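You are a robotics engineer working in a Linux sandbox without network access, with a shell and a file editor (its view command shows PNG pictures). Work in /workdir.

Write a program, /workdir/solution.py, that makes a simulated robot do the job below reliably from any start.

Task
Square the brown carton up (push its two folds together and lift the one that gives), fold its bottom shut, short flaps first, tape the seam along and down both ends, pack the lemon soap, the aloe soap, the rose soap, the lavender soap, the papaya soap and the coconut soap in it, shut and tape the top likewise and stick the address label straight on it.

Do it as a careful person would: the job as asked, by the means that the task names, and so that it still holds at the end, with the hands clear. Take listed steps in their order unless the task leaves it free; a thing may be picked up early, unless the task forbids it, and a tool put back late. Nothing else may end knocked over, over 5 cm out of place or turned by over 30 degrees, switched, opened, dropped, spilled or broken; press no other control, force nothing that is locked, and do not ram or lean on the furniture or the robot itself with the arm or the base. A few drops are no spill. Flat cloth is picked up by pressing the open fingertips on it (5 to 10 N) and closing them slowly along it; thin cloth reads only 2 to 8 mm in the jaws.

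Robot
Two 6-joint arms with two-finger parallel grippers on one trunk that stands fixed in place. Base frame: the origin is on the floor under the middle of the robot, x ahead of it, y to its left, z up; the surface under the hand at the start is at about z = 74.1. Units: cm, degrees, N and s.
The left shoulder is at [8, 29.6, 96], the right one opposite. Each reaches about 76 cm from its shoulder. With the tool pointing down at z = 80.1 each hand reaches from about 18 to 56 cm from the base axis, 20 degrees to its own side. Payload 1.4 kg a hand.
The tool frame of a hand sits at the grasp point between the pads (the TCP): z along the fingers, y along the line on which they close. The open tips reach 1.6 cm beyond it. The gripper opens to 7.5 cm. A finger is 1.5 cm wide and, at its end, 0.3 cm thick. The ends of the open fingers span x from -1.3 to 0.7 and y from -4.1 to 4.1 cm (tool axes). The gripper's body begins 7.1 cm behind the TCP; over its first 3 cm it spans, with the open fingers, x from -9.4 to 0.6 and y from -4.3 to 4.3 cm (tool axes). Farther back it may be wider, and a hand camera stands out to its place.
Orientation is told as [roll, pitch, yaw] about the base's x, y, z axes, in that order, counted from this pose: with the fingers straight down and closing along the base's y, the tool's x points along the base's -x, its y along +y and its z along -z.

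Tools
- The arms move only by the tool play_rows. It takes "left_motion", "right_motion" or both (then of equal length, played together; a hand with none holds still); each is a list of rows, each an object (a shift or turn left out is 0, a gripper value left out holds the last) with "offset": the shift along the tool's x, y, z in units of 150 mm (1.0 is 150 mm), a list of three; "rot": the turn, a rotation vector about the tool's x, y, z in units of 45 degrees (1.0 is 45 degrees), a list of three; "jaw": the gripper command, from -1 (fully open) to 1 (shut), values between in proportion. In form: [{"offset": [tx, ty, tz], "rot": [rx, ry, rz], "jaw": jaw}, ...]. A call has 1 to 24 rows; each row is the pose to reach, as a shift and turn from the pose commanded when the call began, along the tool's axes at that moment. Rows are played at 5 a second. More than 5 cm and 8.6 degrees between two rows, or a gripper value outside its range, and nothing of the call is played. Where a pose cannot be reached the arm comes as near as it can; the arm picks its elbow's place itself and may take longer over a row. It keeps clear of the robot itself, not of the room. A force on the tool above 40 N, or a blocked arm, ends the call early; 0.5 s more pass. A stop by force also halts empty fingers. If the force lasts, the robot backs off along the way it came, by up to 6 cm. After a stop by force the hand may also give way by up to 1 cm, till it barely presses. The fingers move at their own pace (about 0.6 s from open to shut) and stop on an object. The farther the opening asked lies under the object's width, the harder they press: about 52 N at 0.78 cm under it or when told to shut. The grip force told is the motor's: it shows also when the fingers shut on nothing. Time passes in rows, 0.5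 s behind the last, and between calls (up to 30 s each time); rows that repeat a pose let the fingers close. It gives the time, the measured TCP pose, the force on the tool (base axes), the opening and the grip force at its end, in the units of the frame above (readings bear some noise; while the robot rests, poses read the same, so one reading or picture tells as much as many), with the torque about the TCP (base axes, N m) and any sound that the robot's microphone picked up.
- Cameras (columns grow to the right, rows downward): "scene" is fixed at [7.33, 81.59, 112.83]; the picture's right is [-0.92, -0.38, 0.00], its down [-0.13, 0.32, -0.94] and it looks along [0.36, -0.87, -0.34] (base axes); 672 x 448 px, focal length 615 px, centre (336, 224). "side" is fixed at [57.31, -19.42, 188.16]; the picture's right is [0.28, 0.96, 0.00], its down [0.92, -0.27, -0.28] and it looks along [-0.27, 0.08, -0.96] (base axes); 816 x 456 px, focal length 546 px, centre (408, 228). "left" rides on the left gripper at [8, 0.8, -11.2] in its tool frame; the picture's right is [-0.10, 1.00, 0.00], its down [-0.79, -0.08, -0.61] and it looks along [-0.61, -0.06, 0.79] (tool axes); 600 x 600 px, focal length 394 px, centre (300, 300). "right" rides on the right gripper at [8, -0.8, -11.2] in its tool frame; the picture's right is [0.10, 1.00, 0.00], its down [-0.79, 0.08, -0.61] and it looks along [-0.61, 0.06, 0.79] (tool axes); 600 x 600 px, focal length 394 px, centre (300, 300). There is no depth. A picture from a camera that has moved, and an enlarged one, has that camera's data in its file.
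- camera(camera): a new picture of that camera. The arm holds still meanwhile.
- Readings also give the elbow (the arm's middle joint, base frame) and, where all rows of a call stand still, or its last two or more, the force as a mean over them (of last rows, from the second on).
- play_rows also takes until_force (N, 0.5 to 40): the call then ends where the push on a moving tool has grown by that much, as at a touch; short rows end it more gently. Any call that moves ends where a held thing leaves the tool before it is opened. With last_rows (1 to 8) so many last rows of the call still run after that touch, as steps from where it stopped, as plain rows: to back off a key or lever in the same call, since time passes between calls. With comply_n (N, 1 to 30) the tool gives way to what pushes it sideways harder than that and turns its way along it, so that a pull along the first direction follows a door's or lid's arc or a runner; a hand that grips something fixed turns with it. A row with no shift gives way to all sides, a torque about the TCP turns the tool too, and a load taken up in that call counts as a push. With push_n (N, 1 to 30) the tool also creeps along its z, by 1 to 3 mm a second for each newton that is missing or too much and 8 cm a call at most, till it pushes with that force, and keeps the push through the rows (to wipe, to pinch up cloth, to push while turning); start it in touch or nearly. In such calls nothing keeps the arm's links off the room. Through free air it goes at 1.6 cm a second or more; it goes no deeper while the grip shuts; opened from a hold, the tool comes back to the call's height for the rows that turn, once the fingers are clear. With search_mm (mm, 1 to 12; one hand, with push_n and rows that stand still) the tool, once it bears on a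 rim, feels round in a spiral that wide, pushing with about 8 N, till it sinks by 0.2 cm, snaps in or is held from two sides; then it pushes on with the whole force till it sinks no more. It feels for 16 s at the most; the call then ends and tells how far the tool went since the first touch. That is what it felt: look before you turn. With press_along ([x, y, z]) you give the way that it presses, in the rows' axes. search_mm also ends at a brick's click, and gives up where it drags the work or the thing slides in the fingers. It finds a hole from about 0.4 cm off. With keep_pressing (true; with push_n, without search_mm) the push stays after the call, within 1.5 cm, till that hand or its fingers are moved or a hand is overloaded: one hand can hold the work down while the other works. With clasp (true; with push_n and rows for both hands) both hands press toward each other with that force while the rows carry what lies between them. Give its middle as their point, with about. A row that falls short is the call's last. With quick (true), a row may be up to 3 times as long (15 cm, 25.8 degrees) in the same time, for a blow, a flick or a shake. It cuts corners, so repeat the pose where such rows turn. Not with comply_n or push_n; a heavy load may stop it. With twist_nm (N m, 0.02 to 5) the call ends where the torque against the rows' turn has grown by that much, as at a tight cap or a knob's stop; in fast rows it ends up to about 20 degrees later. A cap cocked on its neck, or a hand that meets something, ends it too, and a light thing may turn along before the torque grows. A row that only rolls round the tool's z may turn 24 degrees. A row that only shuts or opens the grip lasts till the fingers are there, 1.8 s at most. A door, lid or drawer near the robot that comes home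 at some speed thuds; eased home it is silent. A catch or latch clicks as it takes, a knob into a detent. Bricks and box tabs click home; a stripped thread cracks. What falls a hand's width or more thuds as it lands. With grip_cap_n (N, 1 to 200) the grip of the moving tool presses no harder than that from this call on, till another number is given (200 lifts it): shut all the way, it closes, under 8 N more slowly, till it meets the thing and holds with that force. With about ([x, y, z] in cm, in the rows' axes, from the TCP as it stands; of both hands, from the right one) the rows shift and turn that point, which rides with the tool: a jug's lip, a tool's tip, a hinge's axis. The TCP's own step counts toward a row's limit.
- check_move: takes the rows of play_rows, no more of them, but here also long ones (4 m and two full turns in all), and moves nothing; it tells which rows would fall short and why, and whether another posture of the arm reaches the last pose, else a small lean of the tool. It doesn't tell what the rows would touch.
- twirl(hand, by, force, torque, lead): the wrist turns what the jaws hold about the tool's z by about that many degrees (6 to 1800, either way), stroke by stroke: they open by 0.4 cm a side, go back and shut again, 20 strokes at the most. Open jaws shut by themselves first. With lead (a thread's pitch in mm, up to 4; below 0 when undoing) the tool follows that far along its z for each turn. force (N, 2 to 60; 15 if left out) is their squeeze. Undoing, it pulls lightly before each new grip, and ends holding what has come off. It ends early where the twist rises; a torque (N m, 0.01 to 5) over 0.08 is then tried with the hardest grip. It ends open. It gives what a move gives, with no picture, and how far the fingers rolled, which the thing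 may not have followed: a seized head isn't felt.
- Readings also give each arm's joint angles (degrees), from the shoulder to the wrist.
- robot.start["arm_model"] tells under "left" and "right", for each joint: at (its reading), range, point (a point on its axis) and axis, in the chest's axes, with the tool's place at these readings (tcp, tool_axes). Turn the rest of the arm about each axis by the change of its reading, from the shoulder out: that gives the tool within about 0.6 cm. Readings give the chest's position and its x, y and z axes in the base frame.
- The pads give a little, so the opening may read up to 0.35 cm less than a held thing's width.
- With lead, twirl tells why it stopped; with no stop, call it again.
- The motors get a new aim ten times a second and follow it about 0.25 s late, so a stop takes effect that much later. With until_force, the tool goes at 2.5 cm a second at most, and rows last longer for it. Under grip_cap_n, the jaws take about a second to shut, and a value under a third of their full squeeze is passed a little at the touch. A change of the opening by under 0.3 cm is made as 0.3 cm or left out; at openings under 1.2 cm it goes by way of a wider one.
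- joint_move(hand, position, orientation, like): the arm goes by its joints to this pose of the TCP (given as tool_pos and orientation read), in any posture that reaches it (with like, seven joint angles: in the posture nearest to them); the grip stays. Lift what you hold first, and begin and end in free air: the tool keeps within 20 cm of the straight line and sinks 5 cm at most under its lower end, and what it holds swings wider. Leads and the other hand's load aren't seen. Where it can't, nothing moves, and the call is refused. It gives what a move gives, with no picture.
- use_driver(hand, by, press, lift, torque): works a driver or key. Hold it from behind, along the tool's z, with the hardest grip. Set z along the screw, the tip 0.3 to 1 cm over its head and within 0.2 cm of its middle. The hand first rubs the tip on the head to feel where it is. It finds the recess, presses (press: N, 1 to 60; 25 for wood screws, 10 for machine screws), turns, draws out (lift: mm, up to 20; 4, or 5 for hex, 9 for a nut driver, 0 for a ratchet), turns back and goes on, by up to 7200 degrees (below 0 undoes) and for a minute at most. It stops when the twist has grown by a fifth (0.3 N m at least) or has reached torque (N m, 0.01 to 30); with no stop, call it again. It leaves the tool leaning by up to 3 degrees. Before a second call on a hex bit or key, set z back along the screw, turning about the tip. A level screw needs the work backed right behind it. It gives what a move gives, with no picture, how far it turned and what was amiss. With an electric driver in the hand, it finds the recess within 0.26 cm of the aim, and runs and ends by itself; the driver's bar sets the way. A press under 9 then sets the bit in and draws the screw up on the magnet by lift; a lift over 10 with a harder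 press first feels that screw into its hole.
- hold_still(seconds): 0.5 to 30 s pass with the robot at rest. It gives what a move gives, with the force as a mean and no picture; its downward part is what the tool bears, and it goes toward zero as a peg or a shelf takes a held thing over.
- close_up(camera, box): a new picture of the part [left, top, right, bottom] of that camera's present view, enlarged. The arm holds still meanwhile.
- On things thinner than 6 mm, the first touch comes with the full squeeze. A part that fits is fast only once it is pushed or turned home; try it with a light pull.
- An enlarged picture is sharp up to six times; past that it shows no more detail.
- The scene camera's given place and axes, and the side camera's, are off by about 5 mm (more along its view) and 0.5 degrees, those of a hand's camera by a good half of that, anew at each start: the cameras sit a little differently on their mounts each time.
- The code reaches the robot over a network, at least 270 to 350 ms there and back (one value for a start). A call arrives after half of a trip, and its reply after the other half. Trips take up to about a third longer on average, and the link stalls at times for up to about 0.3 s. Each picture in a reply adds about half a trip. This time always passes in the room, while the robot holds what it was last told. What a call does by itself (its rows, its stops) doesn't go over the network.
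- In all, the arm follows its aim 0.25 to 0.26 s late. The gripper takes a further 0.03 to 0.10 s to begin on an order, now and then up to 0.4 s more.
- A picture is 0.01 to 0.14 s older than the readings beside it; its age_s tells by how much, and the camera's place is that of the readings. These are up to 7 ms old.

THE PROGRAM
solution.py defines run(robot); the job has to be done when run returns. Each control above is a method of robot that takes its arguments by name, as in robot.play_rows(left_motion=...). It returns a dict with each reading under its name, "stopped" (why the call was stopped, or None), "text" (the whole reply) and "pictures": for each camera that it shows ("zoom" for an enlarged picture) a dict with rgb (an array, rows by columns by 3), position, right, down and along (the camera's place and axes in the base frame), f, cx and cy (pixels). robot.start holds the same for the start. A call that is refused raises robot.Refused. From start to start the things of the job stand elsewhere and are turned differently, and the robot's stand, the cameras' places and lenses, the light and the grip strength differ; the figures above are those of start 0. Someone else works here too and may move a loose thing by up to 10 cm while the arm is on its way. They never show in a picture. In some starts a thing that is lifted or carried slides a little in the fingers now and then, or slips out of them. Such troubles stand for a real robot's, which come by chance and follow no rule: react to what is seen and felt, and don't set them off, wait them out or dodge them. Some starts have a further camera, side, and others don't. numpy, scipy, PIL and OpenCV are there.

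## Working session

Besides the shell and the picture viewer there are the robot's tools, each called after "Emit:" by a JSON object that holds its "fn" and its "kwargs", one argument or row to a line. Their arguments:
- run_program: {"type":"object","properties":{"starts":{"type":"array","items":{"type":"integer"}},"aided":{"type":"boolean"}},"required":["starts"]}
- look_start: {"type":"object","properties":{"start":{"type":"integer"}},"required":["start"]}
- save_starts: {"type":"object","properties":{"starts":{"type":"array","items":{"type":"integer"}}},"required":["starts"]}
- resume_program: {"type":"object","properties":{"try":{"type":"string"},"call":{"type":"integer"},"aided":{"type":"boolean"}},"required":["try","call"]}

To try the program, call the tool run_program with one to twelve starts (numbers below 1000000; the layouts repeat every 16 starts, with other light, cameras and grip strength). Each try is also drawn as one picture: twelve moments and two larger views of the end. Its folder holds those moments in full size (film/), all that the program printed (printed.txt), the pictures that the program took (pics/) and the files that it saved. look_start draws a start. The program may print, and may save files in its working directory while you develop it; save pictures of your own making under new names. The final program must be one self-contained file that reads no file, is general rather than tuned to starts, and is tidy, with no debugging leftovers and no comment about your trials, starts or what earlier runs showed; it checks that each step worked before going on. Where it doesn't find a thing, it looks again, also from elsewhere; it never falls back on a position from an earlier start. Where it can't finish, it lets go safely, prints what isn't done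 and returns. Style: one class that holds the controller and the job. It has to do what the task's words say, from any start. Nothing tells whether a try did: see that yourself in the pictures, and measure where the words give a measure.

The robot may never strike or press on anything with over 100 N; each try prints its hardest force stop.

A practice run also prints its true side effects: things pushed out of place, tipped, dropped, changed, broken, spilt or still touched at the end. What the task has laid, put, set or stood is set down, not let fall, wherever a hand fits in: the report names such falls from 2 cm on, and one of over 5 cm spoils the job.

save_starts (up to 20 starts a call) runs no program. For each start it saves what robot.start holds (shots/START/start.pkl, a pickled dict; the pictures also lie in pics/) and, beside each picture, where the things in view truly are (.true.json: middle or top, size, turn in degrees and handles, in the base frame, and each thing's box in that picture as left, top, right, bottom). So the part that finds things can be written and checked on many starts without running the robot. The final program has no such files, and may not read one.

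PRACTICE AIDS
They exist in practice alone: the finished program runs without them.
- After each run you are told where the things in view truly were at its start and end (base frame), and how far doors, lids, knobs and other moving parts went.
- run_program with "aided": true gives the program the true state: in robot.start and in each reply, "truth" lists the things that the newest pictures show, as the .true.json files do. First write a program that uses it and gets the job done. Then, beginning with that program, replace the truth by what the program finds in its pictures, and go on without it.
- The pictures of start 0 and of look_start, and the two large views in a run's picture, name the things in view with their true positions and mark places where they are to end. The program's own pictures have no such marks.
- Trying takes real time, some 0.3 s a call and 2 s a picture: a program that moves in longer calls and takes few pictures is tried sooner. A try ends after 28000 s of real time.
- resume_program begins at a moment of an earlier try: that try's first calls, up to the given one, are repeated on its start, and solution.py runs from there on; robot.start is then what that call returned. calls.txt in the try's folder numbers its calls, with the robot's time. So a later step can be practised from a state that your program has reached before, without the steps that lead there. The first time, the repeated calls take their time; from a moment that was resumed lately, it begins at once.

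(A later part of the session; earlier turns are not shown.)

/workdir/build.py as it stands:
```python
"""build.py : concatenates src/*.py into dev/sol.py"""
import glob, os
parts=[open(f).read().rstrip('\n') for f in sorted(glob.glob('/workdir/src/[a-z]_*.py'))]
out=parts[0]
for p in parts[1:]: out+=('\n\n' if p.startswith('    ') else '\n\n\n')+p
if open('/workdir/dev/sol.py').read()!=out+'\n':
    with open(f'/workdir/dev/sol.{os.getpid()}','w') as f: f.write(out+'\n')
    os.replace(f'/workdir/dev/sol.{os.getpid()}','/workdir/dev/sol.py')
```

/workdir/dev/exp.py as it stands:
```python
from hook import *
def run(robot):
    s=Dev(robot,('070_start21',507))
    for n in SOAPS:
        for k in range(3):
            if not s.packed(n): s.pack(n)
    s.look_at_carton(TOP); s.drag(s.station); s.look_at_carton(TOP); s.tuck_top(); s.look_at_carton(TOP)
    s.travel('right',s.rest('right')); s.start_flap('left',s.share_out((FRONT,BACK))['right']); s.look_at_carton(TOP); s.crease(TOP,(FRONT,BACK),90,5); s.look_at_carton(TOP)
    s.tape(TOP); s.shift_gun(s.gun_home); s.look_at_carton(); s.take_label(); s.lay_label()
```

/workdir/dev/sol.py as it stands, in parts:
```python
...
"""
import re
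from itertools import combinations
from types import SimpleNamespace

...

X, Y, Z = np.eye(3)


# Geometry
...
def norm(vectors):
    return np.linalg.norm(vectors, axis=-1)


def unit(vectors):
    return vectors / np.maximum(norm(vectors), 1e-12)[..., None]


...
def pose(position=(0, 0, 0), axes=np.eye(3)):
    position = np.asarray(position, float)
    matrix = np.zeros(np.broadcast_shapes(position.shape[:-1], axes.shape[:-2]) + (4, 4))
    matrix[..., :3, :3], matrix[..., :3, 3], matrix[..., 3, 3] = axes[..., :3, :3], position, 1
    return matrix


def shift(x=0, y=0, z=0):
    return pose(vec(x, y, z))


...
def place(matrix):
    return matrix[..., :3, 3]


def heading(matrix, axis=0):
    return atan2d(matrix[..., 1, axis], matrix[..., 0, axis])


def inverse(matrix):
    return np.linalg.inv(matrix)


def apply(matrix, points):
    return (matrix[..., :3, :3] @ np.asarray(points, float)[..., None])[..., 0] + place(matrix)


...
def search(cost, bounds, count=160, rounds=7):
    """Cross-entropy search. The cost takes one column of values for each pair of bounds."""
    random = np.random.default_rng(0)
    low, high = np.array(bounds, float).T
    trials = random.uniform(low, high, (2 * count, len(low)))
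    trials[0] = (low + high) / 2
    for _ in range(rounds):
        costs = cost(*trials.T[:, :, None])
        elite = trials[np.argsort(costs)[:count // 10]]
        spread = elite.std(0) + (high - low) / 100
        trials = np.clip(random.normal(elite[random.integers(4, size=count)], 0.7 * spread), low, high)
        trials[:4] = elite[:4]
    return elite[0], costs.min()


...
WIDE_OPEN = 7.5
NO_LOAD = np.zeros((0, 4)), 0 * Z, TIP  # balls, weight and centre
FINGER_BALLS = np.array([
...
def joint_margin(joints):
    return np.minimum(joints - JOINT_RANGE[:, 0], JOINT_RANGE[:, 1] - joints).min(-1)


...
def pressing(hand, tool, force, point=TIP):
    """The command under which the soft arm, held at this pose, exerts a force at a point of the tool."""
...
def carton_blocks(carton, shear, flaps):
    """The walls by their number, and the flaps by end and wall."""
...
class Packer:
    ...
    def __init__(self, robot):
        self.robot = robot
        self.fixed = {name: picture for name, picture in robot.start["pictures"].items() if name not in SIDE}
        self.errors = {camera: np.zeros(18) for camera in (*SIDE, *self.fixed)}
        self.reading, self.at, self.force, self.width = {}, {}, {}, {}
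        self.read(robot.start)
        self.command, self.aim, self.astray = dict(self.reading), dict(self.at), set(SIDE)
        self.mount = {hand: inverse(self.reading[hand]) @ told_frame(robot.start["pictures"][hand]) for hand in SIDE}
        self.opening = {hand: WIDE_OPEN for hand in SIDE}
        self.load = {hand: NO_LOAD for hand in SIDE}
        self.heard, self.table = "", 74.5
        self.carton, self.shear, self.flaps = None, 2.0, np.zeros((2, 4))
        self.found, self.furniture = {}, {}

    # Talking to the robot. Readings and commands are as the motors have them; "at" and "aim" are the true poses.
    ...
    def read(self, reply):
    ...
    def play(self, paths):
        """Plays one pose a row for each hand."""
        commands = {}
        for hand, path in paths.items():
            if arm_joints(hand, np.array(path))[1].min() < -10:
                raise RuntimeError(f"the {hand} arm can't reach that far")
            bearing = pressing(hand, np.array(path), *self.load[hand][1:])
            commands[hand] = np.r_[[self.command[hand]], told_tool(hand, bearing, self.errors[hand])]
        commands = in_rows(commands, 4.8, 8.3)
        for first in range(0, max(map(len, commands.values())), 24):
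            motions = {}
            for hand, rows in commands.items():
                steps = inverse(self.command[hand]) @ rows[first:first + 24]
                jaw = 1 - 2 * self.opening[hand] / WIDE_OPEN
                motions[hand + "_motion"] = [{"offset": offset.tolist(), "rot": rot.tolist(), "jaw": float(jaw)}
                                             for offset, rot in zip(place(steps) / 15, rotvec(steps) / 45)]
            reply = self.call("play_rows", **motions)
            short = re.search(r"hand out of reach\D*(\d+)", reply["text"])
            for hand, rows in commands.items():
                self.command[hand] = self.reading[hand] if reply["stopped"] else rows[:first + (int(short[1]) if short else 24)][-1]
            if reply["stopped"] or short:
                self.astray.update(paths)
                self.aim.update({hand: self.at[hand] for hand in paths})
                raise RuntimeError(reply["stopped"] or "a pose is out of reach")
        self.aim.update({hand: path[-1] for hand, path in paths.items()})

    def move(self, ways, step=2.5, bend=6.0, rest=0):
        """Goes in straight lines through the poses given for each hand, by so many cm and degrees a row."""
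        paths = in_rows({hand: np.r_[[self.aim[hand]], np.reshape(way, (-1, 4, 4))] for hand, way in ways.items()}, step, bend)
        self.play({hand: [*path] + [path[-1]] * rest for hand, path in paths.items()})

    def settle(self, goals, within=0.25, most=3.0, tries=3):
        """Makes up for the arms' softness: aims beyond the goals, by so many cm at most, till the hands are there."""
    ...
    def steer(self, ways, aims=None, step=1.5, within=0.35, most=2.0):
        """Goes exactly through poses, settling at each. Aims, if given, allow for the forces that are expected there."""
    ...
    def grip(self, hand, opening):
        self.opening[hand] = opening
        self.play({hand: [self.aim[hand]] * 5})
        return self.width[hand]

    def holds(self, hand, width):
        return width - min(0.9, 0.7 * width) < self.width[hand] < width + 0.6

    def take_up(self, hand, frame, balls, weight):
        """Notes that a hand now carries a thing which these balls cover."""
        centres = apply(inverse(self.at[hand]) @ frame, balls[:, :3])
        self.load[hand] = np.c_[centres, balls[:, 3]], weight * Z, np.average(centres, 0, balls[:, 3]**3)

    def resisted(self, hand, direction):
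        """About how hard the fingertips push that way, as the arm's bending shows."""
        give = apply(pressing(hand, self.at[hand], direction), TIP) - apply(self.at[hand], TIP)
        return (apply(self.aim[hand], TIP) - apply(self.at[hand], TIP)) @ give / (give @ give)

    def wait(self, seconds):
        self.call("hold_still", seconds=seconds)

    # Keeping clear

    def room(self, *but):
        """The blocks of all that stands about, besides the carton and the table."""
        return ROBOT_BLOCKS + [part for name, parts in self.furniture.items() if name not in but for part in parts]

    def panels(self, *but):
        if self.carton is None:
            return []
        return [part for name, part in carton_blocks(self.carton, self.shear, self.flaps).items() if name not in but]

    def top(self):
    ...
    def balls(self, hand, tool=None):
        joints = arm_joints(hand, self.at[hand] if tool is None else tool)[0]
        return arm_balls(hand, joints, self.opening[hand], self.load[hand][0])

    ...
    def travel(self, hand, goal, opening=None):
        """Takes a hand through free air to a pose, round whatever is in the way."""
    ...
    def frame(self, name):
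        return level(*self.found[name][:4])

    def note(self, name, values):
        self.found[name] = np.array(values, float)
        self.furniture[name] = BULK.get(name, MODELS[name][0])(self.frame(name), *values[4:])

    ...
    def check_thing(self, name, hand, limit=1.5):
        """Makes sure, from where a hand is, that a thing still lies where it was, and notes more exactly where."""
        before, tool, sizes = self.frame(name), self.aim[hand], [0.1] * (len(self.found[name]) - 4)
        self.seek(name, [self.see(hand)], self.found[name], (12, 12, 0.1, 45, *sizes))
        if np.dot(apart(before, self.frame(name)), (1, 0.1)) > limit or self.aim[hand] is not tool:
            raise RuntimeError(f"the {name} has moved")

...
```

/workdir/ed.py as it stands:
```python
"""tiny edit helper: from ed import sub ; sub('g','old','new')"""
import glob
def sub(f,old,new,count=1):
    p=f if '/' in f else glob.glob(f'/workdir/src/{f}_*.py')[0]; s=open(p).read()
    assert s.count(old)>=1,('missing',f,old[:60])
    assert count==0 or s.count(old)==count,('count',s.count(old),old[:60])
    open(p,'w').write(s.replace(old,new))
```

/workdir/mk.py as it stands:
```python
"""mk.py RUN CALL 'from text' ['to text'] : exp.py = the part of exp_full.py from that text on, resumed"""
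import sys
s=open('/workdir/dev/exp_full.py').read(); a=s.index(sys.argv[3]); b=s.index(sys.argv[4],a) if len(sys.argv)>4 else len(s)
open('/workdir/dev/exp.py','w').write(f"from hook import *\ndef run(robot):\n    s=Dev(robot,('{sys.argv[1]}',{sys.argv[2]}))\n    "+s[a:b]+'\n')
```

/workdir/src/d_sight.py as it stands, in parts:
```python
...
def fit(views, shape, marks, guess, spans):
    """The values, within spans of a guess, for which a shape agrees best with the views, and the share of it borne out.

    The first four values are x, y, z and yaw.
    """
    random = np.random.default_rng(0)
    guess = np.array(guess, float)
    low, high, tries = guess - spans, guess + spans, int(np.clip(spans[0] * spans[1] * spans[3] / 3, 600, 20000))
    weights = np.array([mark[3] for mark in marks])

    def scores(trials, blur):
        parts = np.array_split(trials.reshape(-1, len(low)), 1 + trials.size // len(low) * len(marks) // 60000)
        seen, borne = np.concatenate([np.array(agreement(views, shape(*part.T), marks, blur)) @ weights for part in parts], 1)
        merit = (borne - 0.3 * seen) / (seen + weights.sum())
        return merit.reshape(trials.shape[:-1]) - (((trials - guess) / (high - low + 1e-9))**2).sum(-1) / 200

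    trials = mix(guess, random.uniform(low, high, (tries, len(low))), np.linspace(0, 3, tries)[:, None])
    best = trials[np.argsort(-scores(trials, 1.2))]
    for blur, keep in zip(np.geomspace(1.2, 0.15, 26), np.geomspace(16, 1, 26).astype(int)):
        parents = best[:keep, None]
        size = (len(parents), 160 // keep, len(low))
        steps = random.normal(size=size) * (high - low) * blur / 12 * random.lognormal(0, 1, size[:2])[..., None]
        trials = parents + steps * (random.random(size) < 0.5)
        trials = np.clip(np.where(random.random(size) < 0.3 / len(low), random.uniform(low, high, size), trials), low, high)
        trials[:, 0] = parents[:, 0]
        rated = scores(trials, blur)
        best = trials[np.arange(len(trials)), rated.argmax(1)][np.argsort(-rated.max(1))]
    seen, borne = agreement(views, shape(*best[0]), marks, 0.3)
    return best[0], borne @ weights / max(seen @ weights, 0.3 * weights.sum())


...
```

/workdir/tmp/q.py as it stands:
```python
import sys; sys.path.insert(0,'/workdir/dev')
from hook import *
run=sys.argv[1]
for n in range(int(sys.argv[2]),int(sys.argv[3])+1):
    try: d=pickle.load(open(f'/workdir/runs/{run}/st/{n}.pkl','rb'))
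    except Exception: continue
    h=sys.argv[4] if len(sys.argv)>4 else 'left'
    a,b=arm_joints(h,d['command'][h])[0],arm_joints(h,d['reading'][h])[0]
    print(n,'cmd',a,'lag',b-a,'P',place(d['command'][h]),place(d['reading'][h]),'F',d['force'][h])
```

```bash
cd /workdir
python3 - <<'EOF'
from ed import sub
sub('b',"bend = np.degrees(np.arccos(np.clip(stretch, -1, 1)))","bend = np.degrees(np.arccos(np.clip(stretch, -1, 0.98)))")
sub('b',"np.minimum(joint_margin(joints), (0.985 - stretch) * 150)","np.minimum(joint_margin(joints), (0.925 - stretch) * 90)")
sub('b',"JOINT_RANGE[:, 0] + [1, 1, 22, 1, 1, 1], JOINT_RANGE[:, 1] - 1","JOINT_RANGE[:, 0] + 1, JOINT_RANGE[:, 1] - 1")
EOF
cat dryall.sh brief.sh; cat dev/dry.py
```

```text
#!/bin/bash
# dryall.sh PATTERN : dry run of all layouts; matching log lines joined per layout
export OMP_NUM_THREADS=1; cd /workdir; python3 build.py
DRY=a python3 dev/dry.py ${A:-0 1 2 3 4 5 6 7} > tmp/dry_a.txt 2>&1 &
DRY=b python3 dev/dry.py ${B:-8 9 10 11 12 13 14 15} > tmp/dry_b.txt 2>&1; wait
cat tmp/dry_a.txt tmp/dry_b.txt | grep -E "^START|ERROR|Error|!!|$1" | sed -E 's/ +/ /g; s/\[ /[/g' | tr '\n' ';' | sed 's/START/\n/g'; echo
#!/bin/bash
sed -E 's/(pinch|fold|touch|clasp) (l|r)[a-z]+( [0-9])? \[[^]]*\]/\1 \2\3/g; s/carry ([a-z]{3})[a-z]* \[[^]]*\]/\1/g; s/;[a-z]+( [lr])?( [0-9])? [0-2]\.[0-9]//g; s/ !! margin (l|r)[a-z]+/!\1/g' | cut -c1-${1:-600}
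"""dry.py START : run exp.py against a fake robot (commands are reached exactly); prints the log"""
import sys, os, json, glob, pickle, time, numpy as np
sys.path.insert(0,'/workdir/dev'); sys.dont_write_bytecode=True
D='/workdir/tmp/dry'+os.environ.get('DRY',''); os.makedirs(D,exist_ok=True); os.chdir(D)
from hook import *
def start(i):
    i%=16
    st=pickle.load(open(f'/workdir/shots/{i}/start.pkl','rb')); T={}
    for f in glob.glob(f'/workdir/shots/{i}/pics/*.true.json'):
        for t in json.load(open(f))['things']: T[t['name']]=t
    l=T['address label']; yaw=l['yaw']+90
    T['red tape gun']=dict(name='red tape gun',yaw=yaw,tilt=0,centre=[0,0,0],handles=[apply(pose(l['centre'],turn(z=yaw)),(-11.2,12,-4.6)).tolist()])
    st['truth']=list(T.values()); st['dry']=True; st['number']=i
    class R:
        start=st
        def __getattr__(s,n): return lambda **k: dict(text='',stopped=None)
    return R()
if __name__=='__main__':
    import exp
    for a in sys.argv[1:]:
        t=time.time(); print('START',a)
        try: exp.run(start(int(a)))
        except RuntimeError as e: print('ERROR',e)
        print('start',a,'took',round(time.time()-t,1))
```

```bash
cd /workdir && cp dev/exp_full.py dev/exp.py && time ./dryall.sh 'carry|clasp|label|fold|pinch|touch|stand|gun' | ./brief.sh 500
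```

```text
 0;gun [-0.6 -1.6 24.7 14.4] 0.1;stand [1.6 48.1 0. 39.5] 3.3;#27 t0 travel<stand_up |R [29.2 -32. 101.4] q[-5. -17. 111. 66. 88. -5.] ;#29 t0 travel<stand_up |L [24. -10.6 89.1] q[73. 15. 142. -42. 96. -56.] ;#30 t0 steer<stand_up |L [24. -10.6 89.1] q[73. 15. 142. -42. 96. -56.] ;#31 t0 steer<stand_up |L [27. -15.8 89.1] q[71. 24. 128. -37. 94. -57.] ;#32 t0 stand_up<run |L [28.3 -16. 92.3] q[69. 20. 124. -29. 92. -57.] ;#34 t0 stand_up<run |L [45.5 -9.4 103.1] q[41. 34. 58. 41. 73. -14.] ;#35
 1;gun [-1.3 -3.7 37. 15.9] 0.2;stand [1.7 43. 0.1 14. ] 0.9;#19 t0 travel<stand_up |R [29.2 -32. 101.4] q[-5. -17. 111. 66. 88. -5.] ;#20 t0 travel<stand_up |L [31.5 -11.2 89.6] q[69. 34. 138. -71. 108. -77.] ;#21 t0 steer<stand_up |L [31.5 -11.2 89.6] q[69. 34. 138. -71. 108. -77.] ;#22 t0 steer<stand_up |L [35.4 -15.8 89.6] q[66. 40. 123. -62. 105. -78.] ;#23 t0 stand_up<run |L [35.5 -15.8 90.8] q[66. 38. 123. -60. 105. -78.] ;#25 t0 stand_up<run |L [45.5 -9.8 103.8] q[46. 37. 51. 48. 89. -20
 2;gun [-6.7 -13.3 38.2 13.8] 4.9;stand [1.5 43.8 0.4 25.6] 1.6;#26 t0 travel<stand_up |R [29.2 -32. 101.4] q[-5. -17. 111. 66. 88. -5.] ;#28 t0 travel<stand_up |L [27.2 -10.4 89.9] q[76. 23. 139. -51. 116. -62.] ;#29 t0 steer<stand_up |L [27.2 -10.4 89.9] q[76. 23. 139. -51. 116. -62.] ;#30 t0 steer<stand_up |L [31.4 -14.6 89.9] q[71. 31. 125. -46. 112. -64.] ;#31 t0 stand_up<run |L [32. -14.7 92.1] q[71. 27. 124. -41. 111. -64.] ;#33 t0 stand_up<run |L [45.4 -9.2 104. ] q[44. 37. 51. 49. 84. -
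 3;gun [-5.2 -14. 48.1 14. ] 1.6;stand [0.7 60.6 0.2 29.3] 2.7;#19 t0 travel<stand_up |R [29.2 -32. 101.4] q[-5. -17. 111. 66. 88. -5.] ;#21 t0 travel<stand_up |L [26.7 -1.9 88.7] q[56. 17. 165. -78. 74. -68.] ;#22 t0 steer<stand_up |L [26.7 -1.9 88.7] q[56. 17. 165. -78. 74. -68.] ;#23 t0 steer<stand_up |L [28.9 -7.5 88.7] q[59. 23. 152. -71. 77. -67.] ;#24 t0 stand_up<run |L [29.6 -7.6 91.4] q[58. 16. 150. -62. 76. -68.] ;#26 t0 stand_up<run |L [46. -4.4 103. ] q[37. 16. 94. 11. 74. -15.] ;#27
 4;gun [-2.2 -4.8 23.6 16.9] 0.2;stand [1.2 49.6 0.9 34.9] 2.8;#26 t0 travel<stand_up |R [29.2 -32. 101.4] q[-5. -17. 111. 66. 88. -5.] ;#28 t0 travel<stand_up |L [24.2 -7.5 89.9] q[73. 11. 150. -49. 101. -58.] ;#29 t0 steer<stand_up |L [24.2 -7.5 89.9] q[73. 11. 150. -49. 101. -58.] ;#30 t0 steer<stand_up |L [27.5 -12.5 89.9] q[70. 20. 136. -44. 98. -59.] ;#31 t0 stand_up<run |L [28.5 -12.7 92.8] q[69. 15. 133. -37. 96. -59.] ;#33 t0 stand_up<run |L [44.2 -9.1 104. ] q[42. 29. 65. 37. 75. -15.]
 5;gun [-0.1 -1.2 20. 15.6] 0.0;stand [1.7 49.7 0.6 15.5] 1.1;#20 t0 travel<stand_up |R [29.2 -32. 101.4] q[-5. -17. 111. 66. 88. -5.] ;#22 t0 travel<stand_up |L [28. -16.8 89.3] q[69. 36. 133. -70. 89. -78.] ;#23 t0 steer<stand_up |L [28. -16.8 89.3] q[69. 36. 133. -70. 89. -78.] ;#24 t0 steer<stand_up |L [30.1 -22.4 89.3] q[69. 43. 117. -60. 89. -78.] ;#25 t0 stand_up<run |L [30.3 -22.5 90.6] q[69. 41. 117. -58. 89. -78.] ;#27 t0 stand_up<run |L [44.7 -11.5 103.5] q[47. 31. 65. 33. 85. -20.] ;
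 6;gun [-0.5 -2.1 27.8 14.6] 0.1;stand [0.9 45.7 0.4 22. ] 1.4;#21 t0 travel<stand_up |R [29.2 -32. 101.4] q[-5. -17. 111. 66. 88. -5.] ;#22 t0 travel<stand_up |L [28.3 -17.5 89.8] q[80. 38. 113. -41. 133. -59.] ;#23 t0 steer<stand_up |L [28.3 -17.5 89.8] q[80. 38. 113. -41. 133. -59.] ;#24 t0 steer<stand_up |L [33.2 -20.8 89.8] q[75. 45. 100. -36. 128. -62.] ;#25 t0 stand_up<run |L [33.7 -20.7 91.7] q[75. 43. 100. -33. 127. -62.] ;#27 t0 stand_up<run |L [45.6 -10.1 104. ] q[46. 36. 53. 44. 88. 
 7;gun [-0.7 -3.3 35.3 16. ] 0.1;stand [1.1 61.6 0.4 24.3] 2.1;#20 t0 travel<stand_up |R [29.2 -32. 101.4] q[-5. -17. 111. 66. 88. -5.] ;#22 t0 travel<stand_up |L [27.8 -10.8 88.1] q[65. 31. 147. -76. 84. -70.] ;#23 t0 steer<stand_up |L [27.8 -10.8 88.1] q[65. 31. 147. -76. 84. -70.] ;#24 t0 steer<stand_up |L [30. -16.4 88.1] q[66. 37. 132. -67. 85. -69.] ;#25 t0 stand_up<run |L [30.5 -16.4 90.4] q[65. 32. 131. -62. 84. -70.] ;#27 t0 stand_up<run |L [45.3 -10.1 102.5] q[43. 22. 87. 9. 78. -16.] 
 8;gun [-4.5 -12.8 49.6 17.3] 1.1;stand [0.7 48.5 0.4 23.8] 1.6;#19 t0 travel<stand_up |R [29.2 -32. 101.4] q[-5. -17. 111. 66. 88. -5.] ;#21 t0 travel<stand_up |L [29. -10.7 87.9] q[72. 30. 140. -64. 108. -67.] ;#22 t0 steer<stand_up |L [29. -10.7 87.9] q[72. 30. 140. -64. 108. -67.] ;#23 t0 steer<stand_up |L [32.8 -15.4 87.9] q[68. 37. 126. -56. 105. -68.] ;#24 t0 stand_up<run |L [33.3 -15.4 90. ] q[68. 33. 125. -52. 104. -68.] ;#26 t0 stand_up<run |L [45.9 -10. 102.1] q[44. 32. 65. 34. 83. -1
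 9;gun [-0.5 -3.2 35.3 15. ] 0.1;stand [0.6 55.1 0.5 24.4] 1.8;#26 t0 travel<stand_up |R [29.2 -32. 101.4] q[-5. -17. 111. 66. 88. -5.] ;#28 t0 travel<stand_up |L [28.8 -13.7 88. ] q[72. 33. 135. -64. 105. -66.] ;#29 t0 steer<stand_up |L [28.8 -13.7 88. ] q[72. 33. 135. -64. 105. -66.] ;#30 t0 steer<stand_up |L [32.3 -18.5 88. ] q[69. 40. 120. -56. 102. -66.] ;#31 t0 stand_up<run |L [32.9 -18.5 90.2] q[69. 36. 119. -52. 102. -67.] ;#33 t0 stand_up<run |L [45.9 -10.4 102.3] q[44. 28. 76. 22. 81. 
 10;gun [-1.8 -5. 36. 15.1] 0.2;stand [2.1 61.9 0.1 25. ] 2.2;#27 t0 travel<stand_up |R [29.2 -32. 101.4] q[-5. -17. 111. 66. 88. -5.] ;#29 t0 travel<stand_up |L [26.9 -8.5 89.2] q[63. 25. 153. -76. 79. -70.] ;#30 t0 steer<stand_up |L [26.9 -8.5 89.2] q[63. 25. 153. -76. 79. -70.] ;#31 t0 steer<stand_up |L [28.8 -14.1 89.2] q[64. 31. 138. -68. 81. -70.] ;#32 t0 stand_up<run |L [29.4 -14.2 91.6] q[64. 26. 137. -62. 80. -70.] ;#34 t0 stand_up<run |L [44.7 -9.1 103.6] q[42. 20. 89. 10. 76. -16.] ;#
 11;gun [-0.5 -1.6 25.7 15. ] 0.1;stand [1.4 63.8 1. 26.3] 2.5;#28 t0 travel<stand_up |R [29.2 -32. 101.4] q[-5. -17. 111. 66. 88. -5.] ;#30 t0 travel<stand_up |L [26.7 -15.3 89.4] q[69. 31. 138. -67. 87. -67.] ;#31 t0 steer<stand_up |L [26.7 -15.3 89.4] q[69. 31. 138. -67. 87. -67.] ;#32 t0 steer<stand_up |L [28.7 -20.9 89.4] q[69. 38. 122. -59. 87. -67.] ;#33 t0 stand_up<run |L [29.4 -21. 91.9] q[68. 34. 121. -53. 86. -67.] ;#35 t0 stand_up<run |L [43.8 -10.5 103.8] q[44. 20. 90. 7. 76. -15.] 
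 12;gun [-7.3 -14. 45.5 14.6] 4.6;stand [0.9 62.2 0.2 28.5] 2.5;#26 t0 travel<stand_up |R [29.2 -32. 101.4] q[-5. -17. 111. 66. 88. -5.] ;#28 t0 travel<stand_up |L [26.9 -6.4 89.1] q[65. 22. 156. -75. 89. -64.] ;#29 t0 steer<stand_up |L [26.9 -6.4 89.1] q[65. 22. 156. -75. 89. -64.] ;#30 t0 steer<stand_up |L [29.6 -11.8 89.1] q[65. 28. 141. -67. 89. -65.] ;#31 t0 stand_up<run |L [30.4 -11.8 91.7] q[64. 22. 140. -59. 88. -65.] ;#33 t0 stand_up<run |L [45.6 -5.8 103.5] q[39. 16. 94. 9. 75. -14.] ;
 13;gun [-3.6 -14. 50.2 23. ] 3.4;stand [0.4 55.3 0.6 28.9] 2.3;#19 t0 travel<stand_up |R [29.2 -32. 101.4] q[-5. -17. 111. 66. 88. -5.] ;#21 t0 travel<stand_up |L [27. -9.9 89.2] q[72. 23. 145. -61. 105. -61.] ;#22 t0 steer<stand_up |L [27. -9.9 89.2] q[72. 23. 145. -61. 105. -61.] ;#23 t0 steer<stand_up |L [30.6 -14.7 89.2] q[69. 31. 130. -55. 102. -62.] ;#24 t0 stand_up<run |L [31.3 -14.7 91.7] q[68. 26. 129. -49. 101. -63.] ;#26 t0 stand_up<run |L [46. -9.5 103.4] q[42. 27. 74. 24. 78. -14.]
 14;gun [-6.9 -14. 37. 19.4] 7.2;stand [0.9 51.8 0.1 19.3] 1.4;#19 t0 travel<stand_up |R [29.2 -32. 101.4] q[-5. -17. 111. 66. 88. -5.] ;#21 t0 travel<stand_up |L [28.6 -6.8 89.5] q[67. 25. 153. -76. 97. -73.] ;#22 t0 steer<stand_up |L [28.6 -6.8 89.5] q[67. 25. 153. -76. 97. -73.] ;#23 t0 steer<stand_up |L [31.8 -11.9 89.5] q[65. 31. 138. -68. 96. -73.] ;#24 t0 stand_up<run |L [32.1 -11.9 91.2] q[65. 27. 138. -63. 95. -74.] ;#26 t0 stand_up<run |L [45.1 -9.2 103.8] q[45. 26. 73. 29. 84. -19.] ;
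 15;gun [-0.4 -4. 37.1 14. ] 0.2;stand [0.8 44. 0.5 23.1] 1.4;#19 t0 travel<stand_up |R [29.2 -32. 101.4] q[-5. -17. 111. 66. 88. -5.] ;#21 t0 travel<stand_up |L [27.8 -7.1 90.1] q[73. 20. 148. -60. 112. -67.] ;#22 t0 steer<stand_up |L [27.8 -7.1 90.1] q[73. 20. 148. -60. 112. -67.] ;#23 t0 steer<stand_up |L [31.8 -11.5 90.1] q[69. 27. 134. -54. 108. -68.] ;#24 t0 stand_up<run |L [32.3 -11.5 92. ] q[68. 24. 133. -49. 108. -68.] ;#26 t0 stand_up<run |L [45.7 -9.4 104.2] q[45. 37. 50. 49. 85. -18.
real	5m55.789s
user	10m12.725s
sys	1m9.993s
```

```bash
cd /workdir && cat > dsum.sh <<'EOF'
#!/bin/bash
# dsum.sh [PATTERN] : summary of the last dry runs (risks >= 3 only)
cat /workdir/tmp/dry_a.txt /workdir/tmp/dry_b.txt | grep -E "^START|ERROR|Error|!!|^(${1:-carry|clasp|label|fold|pinch|touch})" | sed -E 's/ +/ /g; s/\[ /[/g' | tr '\n' ';' | sed 's/START/\n/g' | /workdir/brief.sh ${2:-300}; echo
EOF
chmod +x dsum.sh; sed -i 's/^cat tmp.*/.\/dsum.sh "$1"/' dryall.sh; ./dsum.sh
```

```text
 0;pinch right 3 m12@3[16. 31. 64. 76. 66. -69.] [2.5 -25.7 -0.8] 0.4;pinch right 3 m24@0[15. 20. 80. 64. 84. -19.] carton 1.2 [-3.1 -17.1 -0.3] 1.3;pinch right 1 m23@0[50. 19. 81. 65. 94. 14.] carton 1.0 [2.9 15.9 0.2] 1.8;fold l 1 3.4;pinch left 2 m27@3[54. 5. 148. -53. 104. -54.] carton 1.8 [8.5 
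 1;pinch right 3 m12@3[19. 32. 60. 76. 64. -66.] carton 0.4 [5. -28.1 -0.5] 0.5;pinch right 3 m24@0[15. 19. 79. 64. 84. -19.] carton 1.1 [-2.8 -18.6 -0.7] 1.5;pinch right 1 m23@0[50. 18. 80. 65. 94. 14.] carton 0.9 [2.7 17.3 0.4] 2.0;fold l 1 3.1;pinch left 2 m27@3[54. 3. 148. -51. 104. -54.] carton
 2;pinch right 3 m12@3[19. 33. 60. 76. 64. -66.] carton 0.1 [5.3 -28.5 -0.5] 0.5;pinch right 3 m24@0[15. 19. 79. 64. 84. -19.] carton 1.1 [-2.8 -18.7 -0.3] 1.5;pinch right 1 m23@0[50. 18. 80. 65. 94. 14.] carton 0.9 [2.7 17.6 0.1] 2.1;pinch left 2 m27@3[54. 3. 148. -50. 104. -54.] carton 1.8 [8.5 71
 3;pinch right 3 m12@3[22. 38. 54. 76. 61. -67.] carton 1.5 [3.6 -30.9 -0.6] 0.5;pinch right 3 m24@0[22. 26. 72. 64. 84. -17.] carton 1.1 [-2.7 -18.9 -0.1] 1.5;pinch right 1 m23@0[54. 25. 73. 65. 94. 13.] carton 0.9 [2.7 17.7 0.7] 2.1;pinch left 2 m20@3[51. -2. 155. -52. 107. -53.] carton 1.7 [8.5 7
 4;pinch right 3 m12@3[14. 25. 70. 76. 66. -70.] [0.2 -25. -0.9] 0.4;pinch right 3 m24@0[16. 16. 83. 64. 85. -17.] carton 1.1 [-2.9 -17.8 -0.4] 1.4;pinch right 1 m23@0[52. 17. 82. 65. 95. 17.] carton 0.9 [2.7 17.5 0.6] 2.1;pinch left 2 m25@3[55. 1. 150. -50. 103. -54.] carton 1.8 [8.5 71.7 0. ] 1.2;
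 5;pinch right 3 m12@3[18. 32. 61. 76. 65. -67.] carton 0.8 [4.2 -27.3 -1. ] 0.5;pinch right 3 m24@0[15. 20. 79. 64. 84. -19.] carton 1.1 [-2.9 -18. -0.3] 1.4;pinch right 1 m23@0[50. 18. 81. 65. 94. 14.] carton 0.9 [2.8 16.7 0.9] 1.9;pinch left 2 m27@3[54. 4. 148. -51. 104. -54.] carton 1.8 [8.5 71.
 6;pinch right 3 m12@3[19. 33. 60. 76. 64. -66.] carton -0.0 [5.5 -28.7 -0.5] 0.5;pinch right 3 m24@0[15. 19. 79. 64. 84. -19.] carton 1.1 [-2.7 -19. -0.4] 1.5;pinch right 1 m23@0[50. 18. 80. 65. 94. 14.] carton 0.9 [2.7 17.6 0.6] 2.1;fold l 1 3.0;pinch left 2 m27@3[54. 3. 148. -50. 104. -54.] carto
 7;pinch right 3 m12@3[14. 30. 66. 76. 67. -72.] [0.3 -23.8 -0.4] 0.4;pinch right 3 m24@0[16. 21. 80. 64. 85. -19.] carton 1.2 [-3.3 -16.1 -0.8] 1.2;pinch right 1 m23@0[50. 20. 82. 65. 94. 14.] carton 1.0 [3.1 14.8 0.5] 1.6;pinch left 2 m26@3[54. 7. 149. -55. 104. -54.] carton 1.8 [8.5 71.7 0.3] 1.2
 8;pinch right 3 m12@3[13. 29. 68. 76. 68. -74.] [-1.3 -22.7 -0.8] 0.4;pinch right 3 m24@0[16. 21. 81. 64. 85. -19.] carton 1.2 [-3.4 -15.5 -0.4] 1.1;pinch right 1 m23@0[50. 20. 82. 65. 93. 14.] carton 1.1 [3.2 14.1 0.5] 1.5;pinch left 2 m26@3[54. 7. 149. -56. 104. -54.] carton 1.8 [8.5 71.7 0. ] 1.
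 9;pinch right 3 m12@3[13. 30. 67. 76. 68. -73.] [-0.6 -23.1 -0.6] 0.4;pinch right 3 m24@0[16. 21. 81. 64. 85. -19.] carton 1.2 [-3.3 -15.8 -0.7] 1.2;pinch right 1 m23@0[50. 20. 82. 65. 94. 14.] carton 1.1 [3.1 14.4 0.8] 1.5;pinch left 2 m26@3[54. 7. 149. -56. 104. -54.] carton 1.8 [8.5 71.7 0. ] 1.
 10;pinch right 3 m12@3[18. 32. 62. 76. 65. -67.] carton 0.8 [4.2 -27.3 -0.7] 0.5;pinch right 3 m24@0[15. 20. 79. 64. 84. -19.] carton 1.1 [-2.9 -18. -0.4] 1.4;pinch right 1 m23@0[50. 18. 81. 65. 94. 14.] carton 0.9 [2.8 16.7 1. ] 1.9;pinch left 2 m27@3[54. 4. 148. -51. 104. -54.] carton 1.8 [8.5 71
 11;pinch right 3 m12@3[14. 25. 71. 76. 67. -71.] [-0.4 -24.5 -1. ] 0.4;pinch right 3 m24@0[16. 16. 83. 64. 85. -17.] carton 1.2 [-3. -17.3 -0.3] 1.3;pinch right 1 m23@0[52. 17. 82. 65. 95. 17.] carton 0.9 [2.7 17.1 0.4] 2.0;fold l 1 3.1;pinch left 2 m25@3[55. 1. 150. -51. 103. -54.] carton 1.8 [8.5
 12;pinch right 3 m12@3[23. 37. 55. 76. 63. -65.] carton 0.5 [4.9 -29.4 -0.3] 0.5;pinch right 3 m24@0[20. 23. 75. 64. 84. -17.] carton 1.1 [-2.8 -18.9 -0.8] 1.5;pinch right 1 m23@0[53. 23. 75. 65. 94. 14.] carton 0.9 [2.7 17.9 0.8] 2.1;pinch left 2 m21@3[52. -1. 154. -52. 105. -54.] carton 1.7 [8.5 
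 13;pinch right 3 m12@3[18. 32. 62. 76. 65. -68.] carton 1.3 [3.5 -26.7 -0.6] 0.4;pinch right 3 m24@0[16. 20. 79. 64. 84. -19.] carton 1.1 [-2.9 -17.8 -0.4] 1.4;pinch right 1 m23@0[50. 19. 80. 65. 94. 14.] carton 0.9 [2.8 16.5 0.4] 1.9;pinch left 2 m26@3[53. 4. 149. -52. 104. -54.] carton 1.8 [8.5 7
 14;pinch right 3 m12@3[18. 31. 63. 76. 65. -67.] carton 1.2 [3.7 -27. -1. ] 0.5;pinch right 3 m24@0[16. 19. 80. 64. 84. -18.] carton 1.1 [-2.9 -18.2 -0.2] 1.4;pinch right 1 m23@0[51. 18. 80. 65. 95. 15.] carton 0.9 [2.7 17.3 1. ] 2.0;pinch left 2 m26@3[54. 2. 149. -51. 104. -54.] carton 1.8 [8.5 71
 15;pinch right 3 m12@3[18. 32. 61. 76. 63. -67.] carton 0.6 [4.8 -29.4 -0.8] 0.5;pinch right 3 m24@0[15. 19. 78. 64. 84. -19.] carton 1.1 [-2.7 -19.2 -0.5] 1.5;pinch right 1 m23@0[50. 18. 80. 65. 94. 14.] carton 0.9 [2.6 18. 0.1] 2.1;pinch left 2 m27@3[54. 3. 148. -49. 104. -54.] carton 1.8 [8.5 71
```

```bash
cd /workdir && cat > dsum.py <<'EOF'
"""summary of the last dry runs: planned risks >= limit"""
import sys,re
lim=float(sys.argv[1]) if len(sys.argv)>1 and sys.argv[1] else 5
o=''
for l in open('/workdir/tmp/dry_a.txt').readlines()+open('/workdir/tmp/dry_b.txt').readlines():
    w=l.split()
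    if not w: continue
    if w[0]=='START': o+='\n'+w[1]+':'
    elif 'ERROR' in l or 'Error' in l: o+=' '+l.strip()
    elif w[0]=='!!': o+=f' !{w[2][0]}{w[3]}'
    elif w[0] in 'carry clasp label fold pinch touch stand gun arc'.split() and float(w[-1])>=lim:
        o+=' '+'-'.join(x[:5] for x in w[:3] if re.fullmatch('[a-z]+|[0-9]',x))+f'={float(w[-1]):.0f}'
print(o)
EOF
sed -i 's/^.\/dsum.sh.*/python3 dsum.py "$1"/' dryall.sh; python3 dsum.py 5
```

```text
0: carry-rose=7 carry-laven=7
1: carry-rose=12 carry-laven=12 carry-laven=10
2: carry-rose=8 carry-laven=9
3: carry-rose=12 carry-laven=13 carry-laven=10 pinch-left-0=5
4: carry-rose=8 carry-laven=8
5: carry-rose=8 carry-laven=8 carry-papay=6 carry-cocon=8
6: carry-rose=9 carry-laven=10
7: carry-rose=10 carry-laven=10
8: carry-rose=49 carry-rose=12 carry-laven=45 carry-laven=14 carry-laven=14 carry-papay=99 carry-cocon=69 pinch-left-0=6
9: carry-rose=8 carry-laven=9 pinch-left-0=5
10: carry-aloe=6 carry-rose=8 carry-laven=8
11: carry-rose=7 carry-laven=8
12: clasp-right=22 carry-rose=8 carry-laven=9 label=8
13: clasp-left=10 carry-rose=8 carry-laven=8
14: gun=7 carry-rose=14 carry-rose=11 carry-laven=14 carry-laven=11 carry-papay=8 carry-cocon=5
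15: carry-rose=9 carry-laven=10
```

```bash
cd /workdir && python3 - <<'EOF'
from ed import sub
sub('k',"if risk > 12:","if risk > 20:")
EOF
python3 mk.py 070_start21 507 "for n in SOAPS"
```

```text
(no output)
```

Emit:
{"fn": "resume_program", "kwargs": {
  "try": "070_start21",
  "call": 507,
  "aided": true
}}

```text
start 21: the program crashed; ended at 1115 s after 25 calls; force stops 0; side effects: none; picture: runs/072_start21/film.png
truly, at the start (base frame, cm): brown carton middle [44.4, -14.1, 75.0], turned -109.0 degrees; lemon soap middle [59.7, 28.3, 77.4], turned -178.0 degrees; brown carton inside top [40.2, -12.6, 83.2], turned -109.0 degrees; aloe soap middle [50.2, 28.0, 77.4], turned -178.0 degrees; rose soap middle [60.0, 18.2, 77.4], turned -178.0 degrees; lavender soap middle [50.5, 17.9, 77.4], turned -178.0 degrees; papaya soap middle [60.3, 8.2, 77.4], turned -178.0 degrees; coconut soap middle [50.8, 7.9, 77.4], turned -178.0 degrees; address label middle [45.0, -67.9, 83.4], turned -80.0 degrees; brown carton front bottom flap middle [35.8, -11.0, 75.0], turned to 0.0 degrees (shut 90.0, open 0.0); brown carton left bottom flap middle [37.2, -8.3, 75.7], turned to 0.0 degrees (shut 90.0, open 0.0); brown carton back bottom flap middle [30.5, -26.1, 75.9], turned to 0.0 degrees (shut 90.0, open 0.0); brown carton left wall middle [45.4, -11.2, 75.7], turned to 2.0 degrees (shut 90.0, open 0.0); brown carton right bottom flap middle [29.8, -29.1, 75.3], turned to -0.0 degrees (shut 90.0, open 0.0); brown carton back wall middle [39.1, -29.2, 75.9], turned to 178.0 degrees (shut 90.0, open 0.0); brown carton right wall middle [38.1, -32.0, 75.3], turned to 2.0 degrees (shut 90.0, open 0.0)
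truly, at the end (base frame, cm): brown carton middle [43.6, 4.0, 80.1], turned -46.0 degrees; lemon soap middle [44.5, -4.5, 77.0], turned -138.0 degrees; brown carton inside top [37.7, -1.6, 75.6], turned -46.0 degrees; aloe soap middle [40.1, -8.3, 77.0], turned 45.0 degrees; rose soap middle [39.0, 1.4, 76.9], turned 46.0 degrees; lavender soap middle [34.4, -2.8, 76.9], turned 46.0 degrees; papaya soap middle [41.8, -1.3, 79.8], turned 45.0 degrees; coconut soap middle [48.3, 9.6, 77.4], turned -178.0 degrees; address label middle [45.0, -67.9, 83.4], turned -80.0 degrees; brown carton front top flap middle [43.6, 4.0, 89.2], turned to 0.7 degrees (shut 90.0, open 0.0); soap board middle [55.2, 18.7, 75.4], turned -178.0 degrees; brown carton front bottom flap middle [40.7, 1.2, 75.0], turned to 90.3 degrees (shut 90.0, open 0.0); brown carton back top flap middle [32.0, -7.5, 89.2], turned to 0.7 degrees (shut 90.0, open 0.0); brown carton left top flap middle [30.0, 6.4, 88.8], turned to -1.1 degrees (shut 90.0, open 0.0); brown carton left wall middle [30.0, 6.3, 80.1], turned to 89.0 degrees (shut 90.0, open 0.0); brown carton left bottom flap middle [32.9, 3.4, 75.4], turned to 90.0 degrees (shut 90.0, open 0.0)
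truly, parts that move: brown carton front bottom flap turns from 90 (shut) to 0 (open) degrees: 0 at the start, 0 to 90.3 on the way, 90.3 at the end; brown carton left bottom flap turns from 90 (shut) to 0 (open) degrees: 0 at the start, 0 to 90 on the way, 90 at the end; brown carton back bottom flap turns from 90 (shut) to 0 (open) degrees: 0 at the start, 0 to 90.3 on the way, 90.3 at the end; brown carton left wall turns from 90 (shut) to 0 (open) degrees: 2 at the start, 2 to 89 on the way, 89 at the end; brown carton right bottom flap turns from 90 (shut) to 0 (open) degrees: -0 at the start, -0 to 90 on the way, 90 at the end; brown carton back wall turns from 90 (shut) to 0 (open) degrees: 178 at the start, 91 to 178 on the way, 91 at the end; brown carton right wall turns from 90 (shut) to 0 (open) degrees: 2 at the start, 2 to 89 on the way, 89 at the end; brown carton back top flap turns from 90 (shut) to 0 (open) degrees: 0.7 at the start, 0.7 to 0.7 on the way, 0.7 at the end
Traceback (most recent call last):
  File "solution.py", line 5, in run
    exp.run(robot)
    ~~~~~~~^^^^^^^
  File "/workdir/dev/exp.py", line 6, in run
    if not s.packed(n): s.pack(n)
                        ~~~~~~^^^
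  File "/workdir/dev/sol.py", line 1630, in pack
    self.check_thing(name, "left")
    ~~~~~~~~~~~~~~~~^^^^^^^^^^^^^^
  File "/workdir/dev/sol.py", line 1006, in check_thing
    raise RuntimeError(f"the {name} has moved")
RuntimeError: the coconut has moved
```

```bash
cd /workdir && cp -r src tmp/src_072 && cat build.py ed.py && grep -h "FIT" runs/06[4-9]*/log.txt runs/07*/log.txt | sed -E 's/ +/ /g' | awk '{print $3}' | sort | uniq -c | tr '\n' ' '; grep -h -i -m2 "stopped\|left the tool" runs/0[3-6]*/log.txt | cut -c1-330 | tail -4
```

```text
"""build.py : concatenates src/*.py into dev/sol.py"""
import glob, os
parts=[open(f).read().rstrip('\n') for f in sorted(glob.glob('/workdir/src/[a-z]_*.py'))]
out=parts[0]
for p in parts[1:]: out+=('\n\n' if p.startswith('    ') else '\n\n\n')+p
if open('/workdir/dev/sol.py').read()!=out+'\n':
    with open(f'/workdir/dev/sol.{os.getpid()}','w') as f: f.write(out+'\n')
    os.replace(f'/workdir/dev/sol.{os.getpid()}','/workdir/dev/sol.py')
"""tiny edit helper: from ed import sub ; sub('g','old','new')"""
import glob
def sub(f,old,new,count=1):
    p=f if '/' in f else glob.glob(f'/workdir/src/{f}_*.py')[0]; s=open(p).read()
    assert s.count(old)>=1,('missing',f,old[:60])
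    assert count==0 or s.count(old)==count,('count',s.count(old),old[:60])
    open(p,'w').write(s.replace(old,new))
      1 q0.72       1 q0.73       1 q0.74       1 q0.75       2 q0.77       1 q0.78       2 q0.79       3 q0.80       1 q0.81       5 q0.82       6 q0.83       7 q0.84       6 q0.85       6 q0.86       2 q0.87       4 q0.88       2 q0.90       1 q0.91       1 q0.92 #286 t632 fold_long_flaps<run |L [33.6 0.3 89.3] e[0. 0. 0.] F[-1 0 1] w2.0 stopped in row 3 (left hand): the held thing left the tool; the commanded pose is now the measured one
```

```bash
cd /workdir && grep -h -i "stopped in" runs/*/log.txt | sed -E 's/.*(stopped in)/\1/; s/[0-9.]+/N/g' | sort | uniq -c | sort -rn | cut -c1-260 | head; python3 - <<'EOF'
from ed import sub
# one random stream, so that a second attempt differs a little from the first
sub('a','X, Y, Z = np.eye(3)\n','X, Y, Z = np.eye(3)\nRANDOM = np.random.default_rng(0)\n')
sub('a','''    random = np.random.default_rng(0)
    low, high = np.array(bounds, float).T
    trials = random.uniform''','''    low, high = np.array(bounds, float).T
    trials = RANDOM.uniform''')
sub('a','random.normal(elite[random.integers','RANDOM.normal(elite[RANDOM.integers')
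sub('a','import re\nfrom itertools','import re\nfrom collections import Counter\nfrom itertools')
sub('d','    random = np.random.default_rng(0)\n','')
s=open('src/d_sight.py').read().replace('random.uniform','RANDOM.uniform').replace('random.normal','RANDOM.normal').replace('random.lognormal','RANDOM.lognormal').replace('random.random','RANDOM.random'); open('src/d_sight.py','w').write(s)
sub('b','NO_LOAD = np.zeros((0, 4)), 0 * Z, TIP  # balls, weight and centre','NO_LOAD = SimpleNamespace(name=None, width=0, balls=np.zeros((0, 4)), weight=0, centre=TIP)')
# control
sub('e','''        self.carton, self.shear, self.flaps = None, 2.0, np.zeros((2, 4))
        self.found, self.furniture = {}, {}
''','''        self.carton, self.doubts, self.shear, self.flaps = None, [], 2.0, np.zeros((2, 4))
        self.found, self.furniture = {}, {}
        self.taped, self.packed, self.labelled, self.tries = [], {}, False, Counter()
''')
sub('e','bearing = pressing(hand, np.array(path), *self.load[hand][1:])','bearing = pressing(hand, np.array(path), self.load[hand].weight * Z, self.load[hand].centre)')
sub('e','''        self.aim.update({hand: path[-1] for hand, path in paths.items()})
''','''        self.aim.update({hand: path[-1] for hand, path in paths.items()})
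        if any(self.lost(hand) for hand in paths):
            raise RuntimeError("a thing has slipped out of the fingers")
''')
sub('e','''    def take_up(self, hand, frame, balls, weight):
        """Notes that a hand now carries a thing which these balls cover."""
        centres = apply(inverse(self.at[hand]) @ frame, balls[:, :3])
        self.load[hand] = np.c_[centres, balls[:, 3]], weight * Z, np.average(centres, 0, balls[:, 3]**3)

''','''    def lost(self, hand):
        return self.width[hand] < self.load[hand].width - 0.9

''')
sub('e','''    # Keeping clear
''','''    # Carrying

    def take_up(self, hand, name, frame, balls, weight):
        """Notes that a hand now carries a thing which these balls of a frame cover."""
        centres = apply(inverse(self.at[hand]) @ frame, balls[:, :3])
        self.load[hand] = SimpleNamespace(name=name, width=self.width[hand], balls=np.c_[centres, balls[:, 3]], weight=weight,
                                          centre=np.average(centres, 0, balls[:, 3]**3), grasp=inverse(self.frame(name)) @ self.at[hand])

    def lifted(self, hand, tool):
        """Poses over these, and a little nearer where the arm is stretched."""
        out = (place(tool) - vec(6, 30 * SIDE[hand], 0)) * vec(1, 1, 0)
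        return pose(7.5 * Z - np.interp(norm(out), (45, 55), (0, 2))[..., None] * unit(out)) @ tool

    def pick_up(self, hand, name, grasp, width, balls, weight):
        self.travel(hand, self.lifted(hand, self.frame(name) @ grasp), np.clip(width + 2, 5.5, WIDE_OPEN))
        self.check_thing(name, hand)
        tool = self.frame(name) @ grasp
        self.steer({hand: shift(z=vec(3, 1.2)) @ tool})
        self.move({hand: shift(z=place(tool)[2] - place(self.at[hand])[2]) @ self.aim[hand]}, step=0.6)
        self.grip(hand, 0)
        if not self.holds(hand, width):
            raise RuntimeError(f"the fingers missed the {name}")
        self.take_up(hand, name, self.furniture.pop(name)[0][0] if name in SOAPS else self.frame(name), balls, weight)
        self.furniture[name] = []
        self.move({hand: shift(z=2.5) @ tool}, step=1.0)

    def set_down(self, hand, frame):
        """Lowers what a hand carries from close above to its place, lets go and withdraws."""
        load = self.load[hand]
        tool = frame @ load.grasp
        self.move({hand: shift(z=2.5) @ tool}, bend=5)
        self.settle({hand: shift(z=2.5) @ tool}, tries=1)
        self.move({hand: shift(z=-2.7) @ self.aim[hand]}, step=0.7)
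        self.load[hand] = NO_LOAD
        self.note(load.name, (*place(frame), heading(frame), *self.found[load.name][4:]))
        self.move({hand: tool}, rest=1)
        self.grip(hand, np.clip(load.width + 2, 5.5, WIDE_OPEN))
        self.move({hand: self.lifted(hand, tool)})

    # Keeping clear
''')
sub('e','''        if self.carton is None:
            return []
        return [part for name, part in carton_blocks(self.carton, self.shear, self.flaps).items() if name not in but]
''','''        return [part for carton in (self.carton, *self.doubts) if carton is not None
                for name, part in carton_blocks(carton, self.shear, self.flaps).items() if name not in but]
''')
sub('e','self.load[hand][0])','self.load[hand].balls)')
EOF
ls runs/072_start21/im runs/070_start21/im | tail -8
```

```text
      6 stopped in row N (left hand): the force on the tool passed its limit at N N (the readings are from after the stop); the commanded pose is now the measured one
      1 stopped in row N (left hand): the held thing left the tool; the commanded pose is now the measured one
      1 stopped in row N (left hand): the arm was blocked; the commanded pose is now the measured one
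486_left_packed.pkl
486_left_packed.png
507_left_packed.pkl
507_left_packed.png

runs/072_start21/im:
530_left_packed.pkl
530_left_packed.png
```

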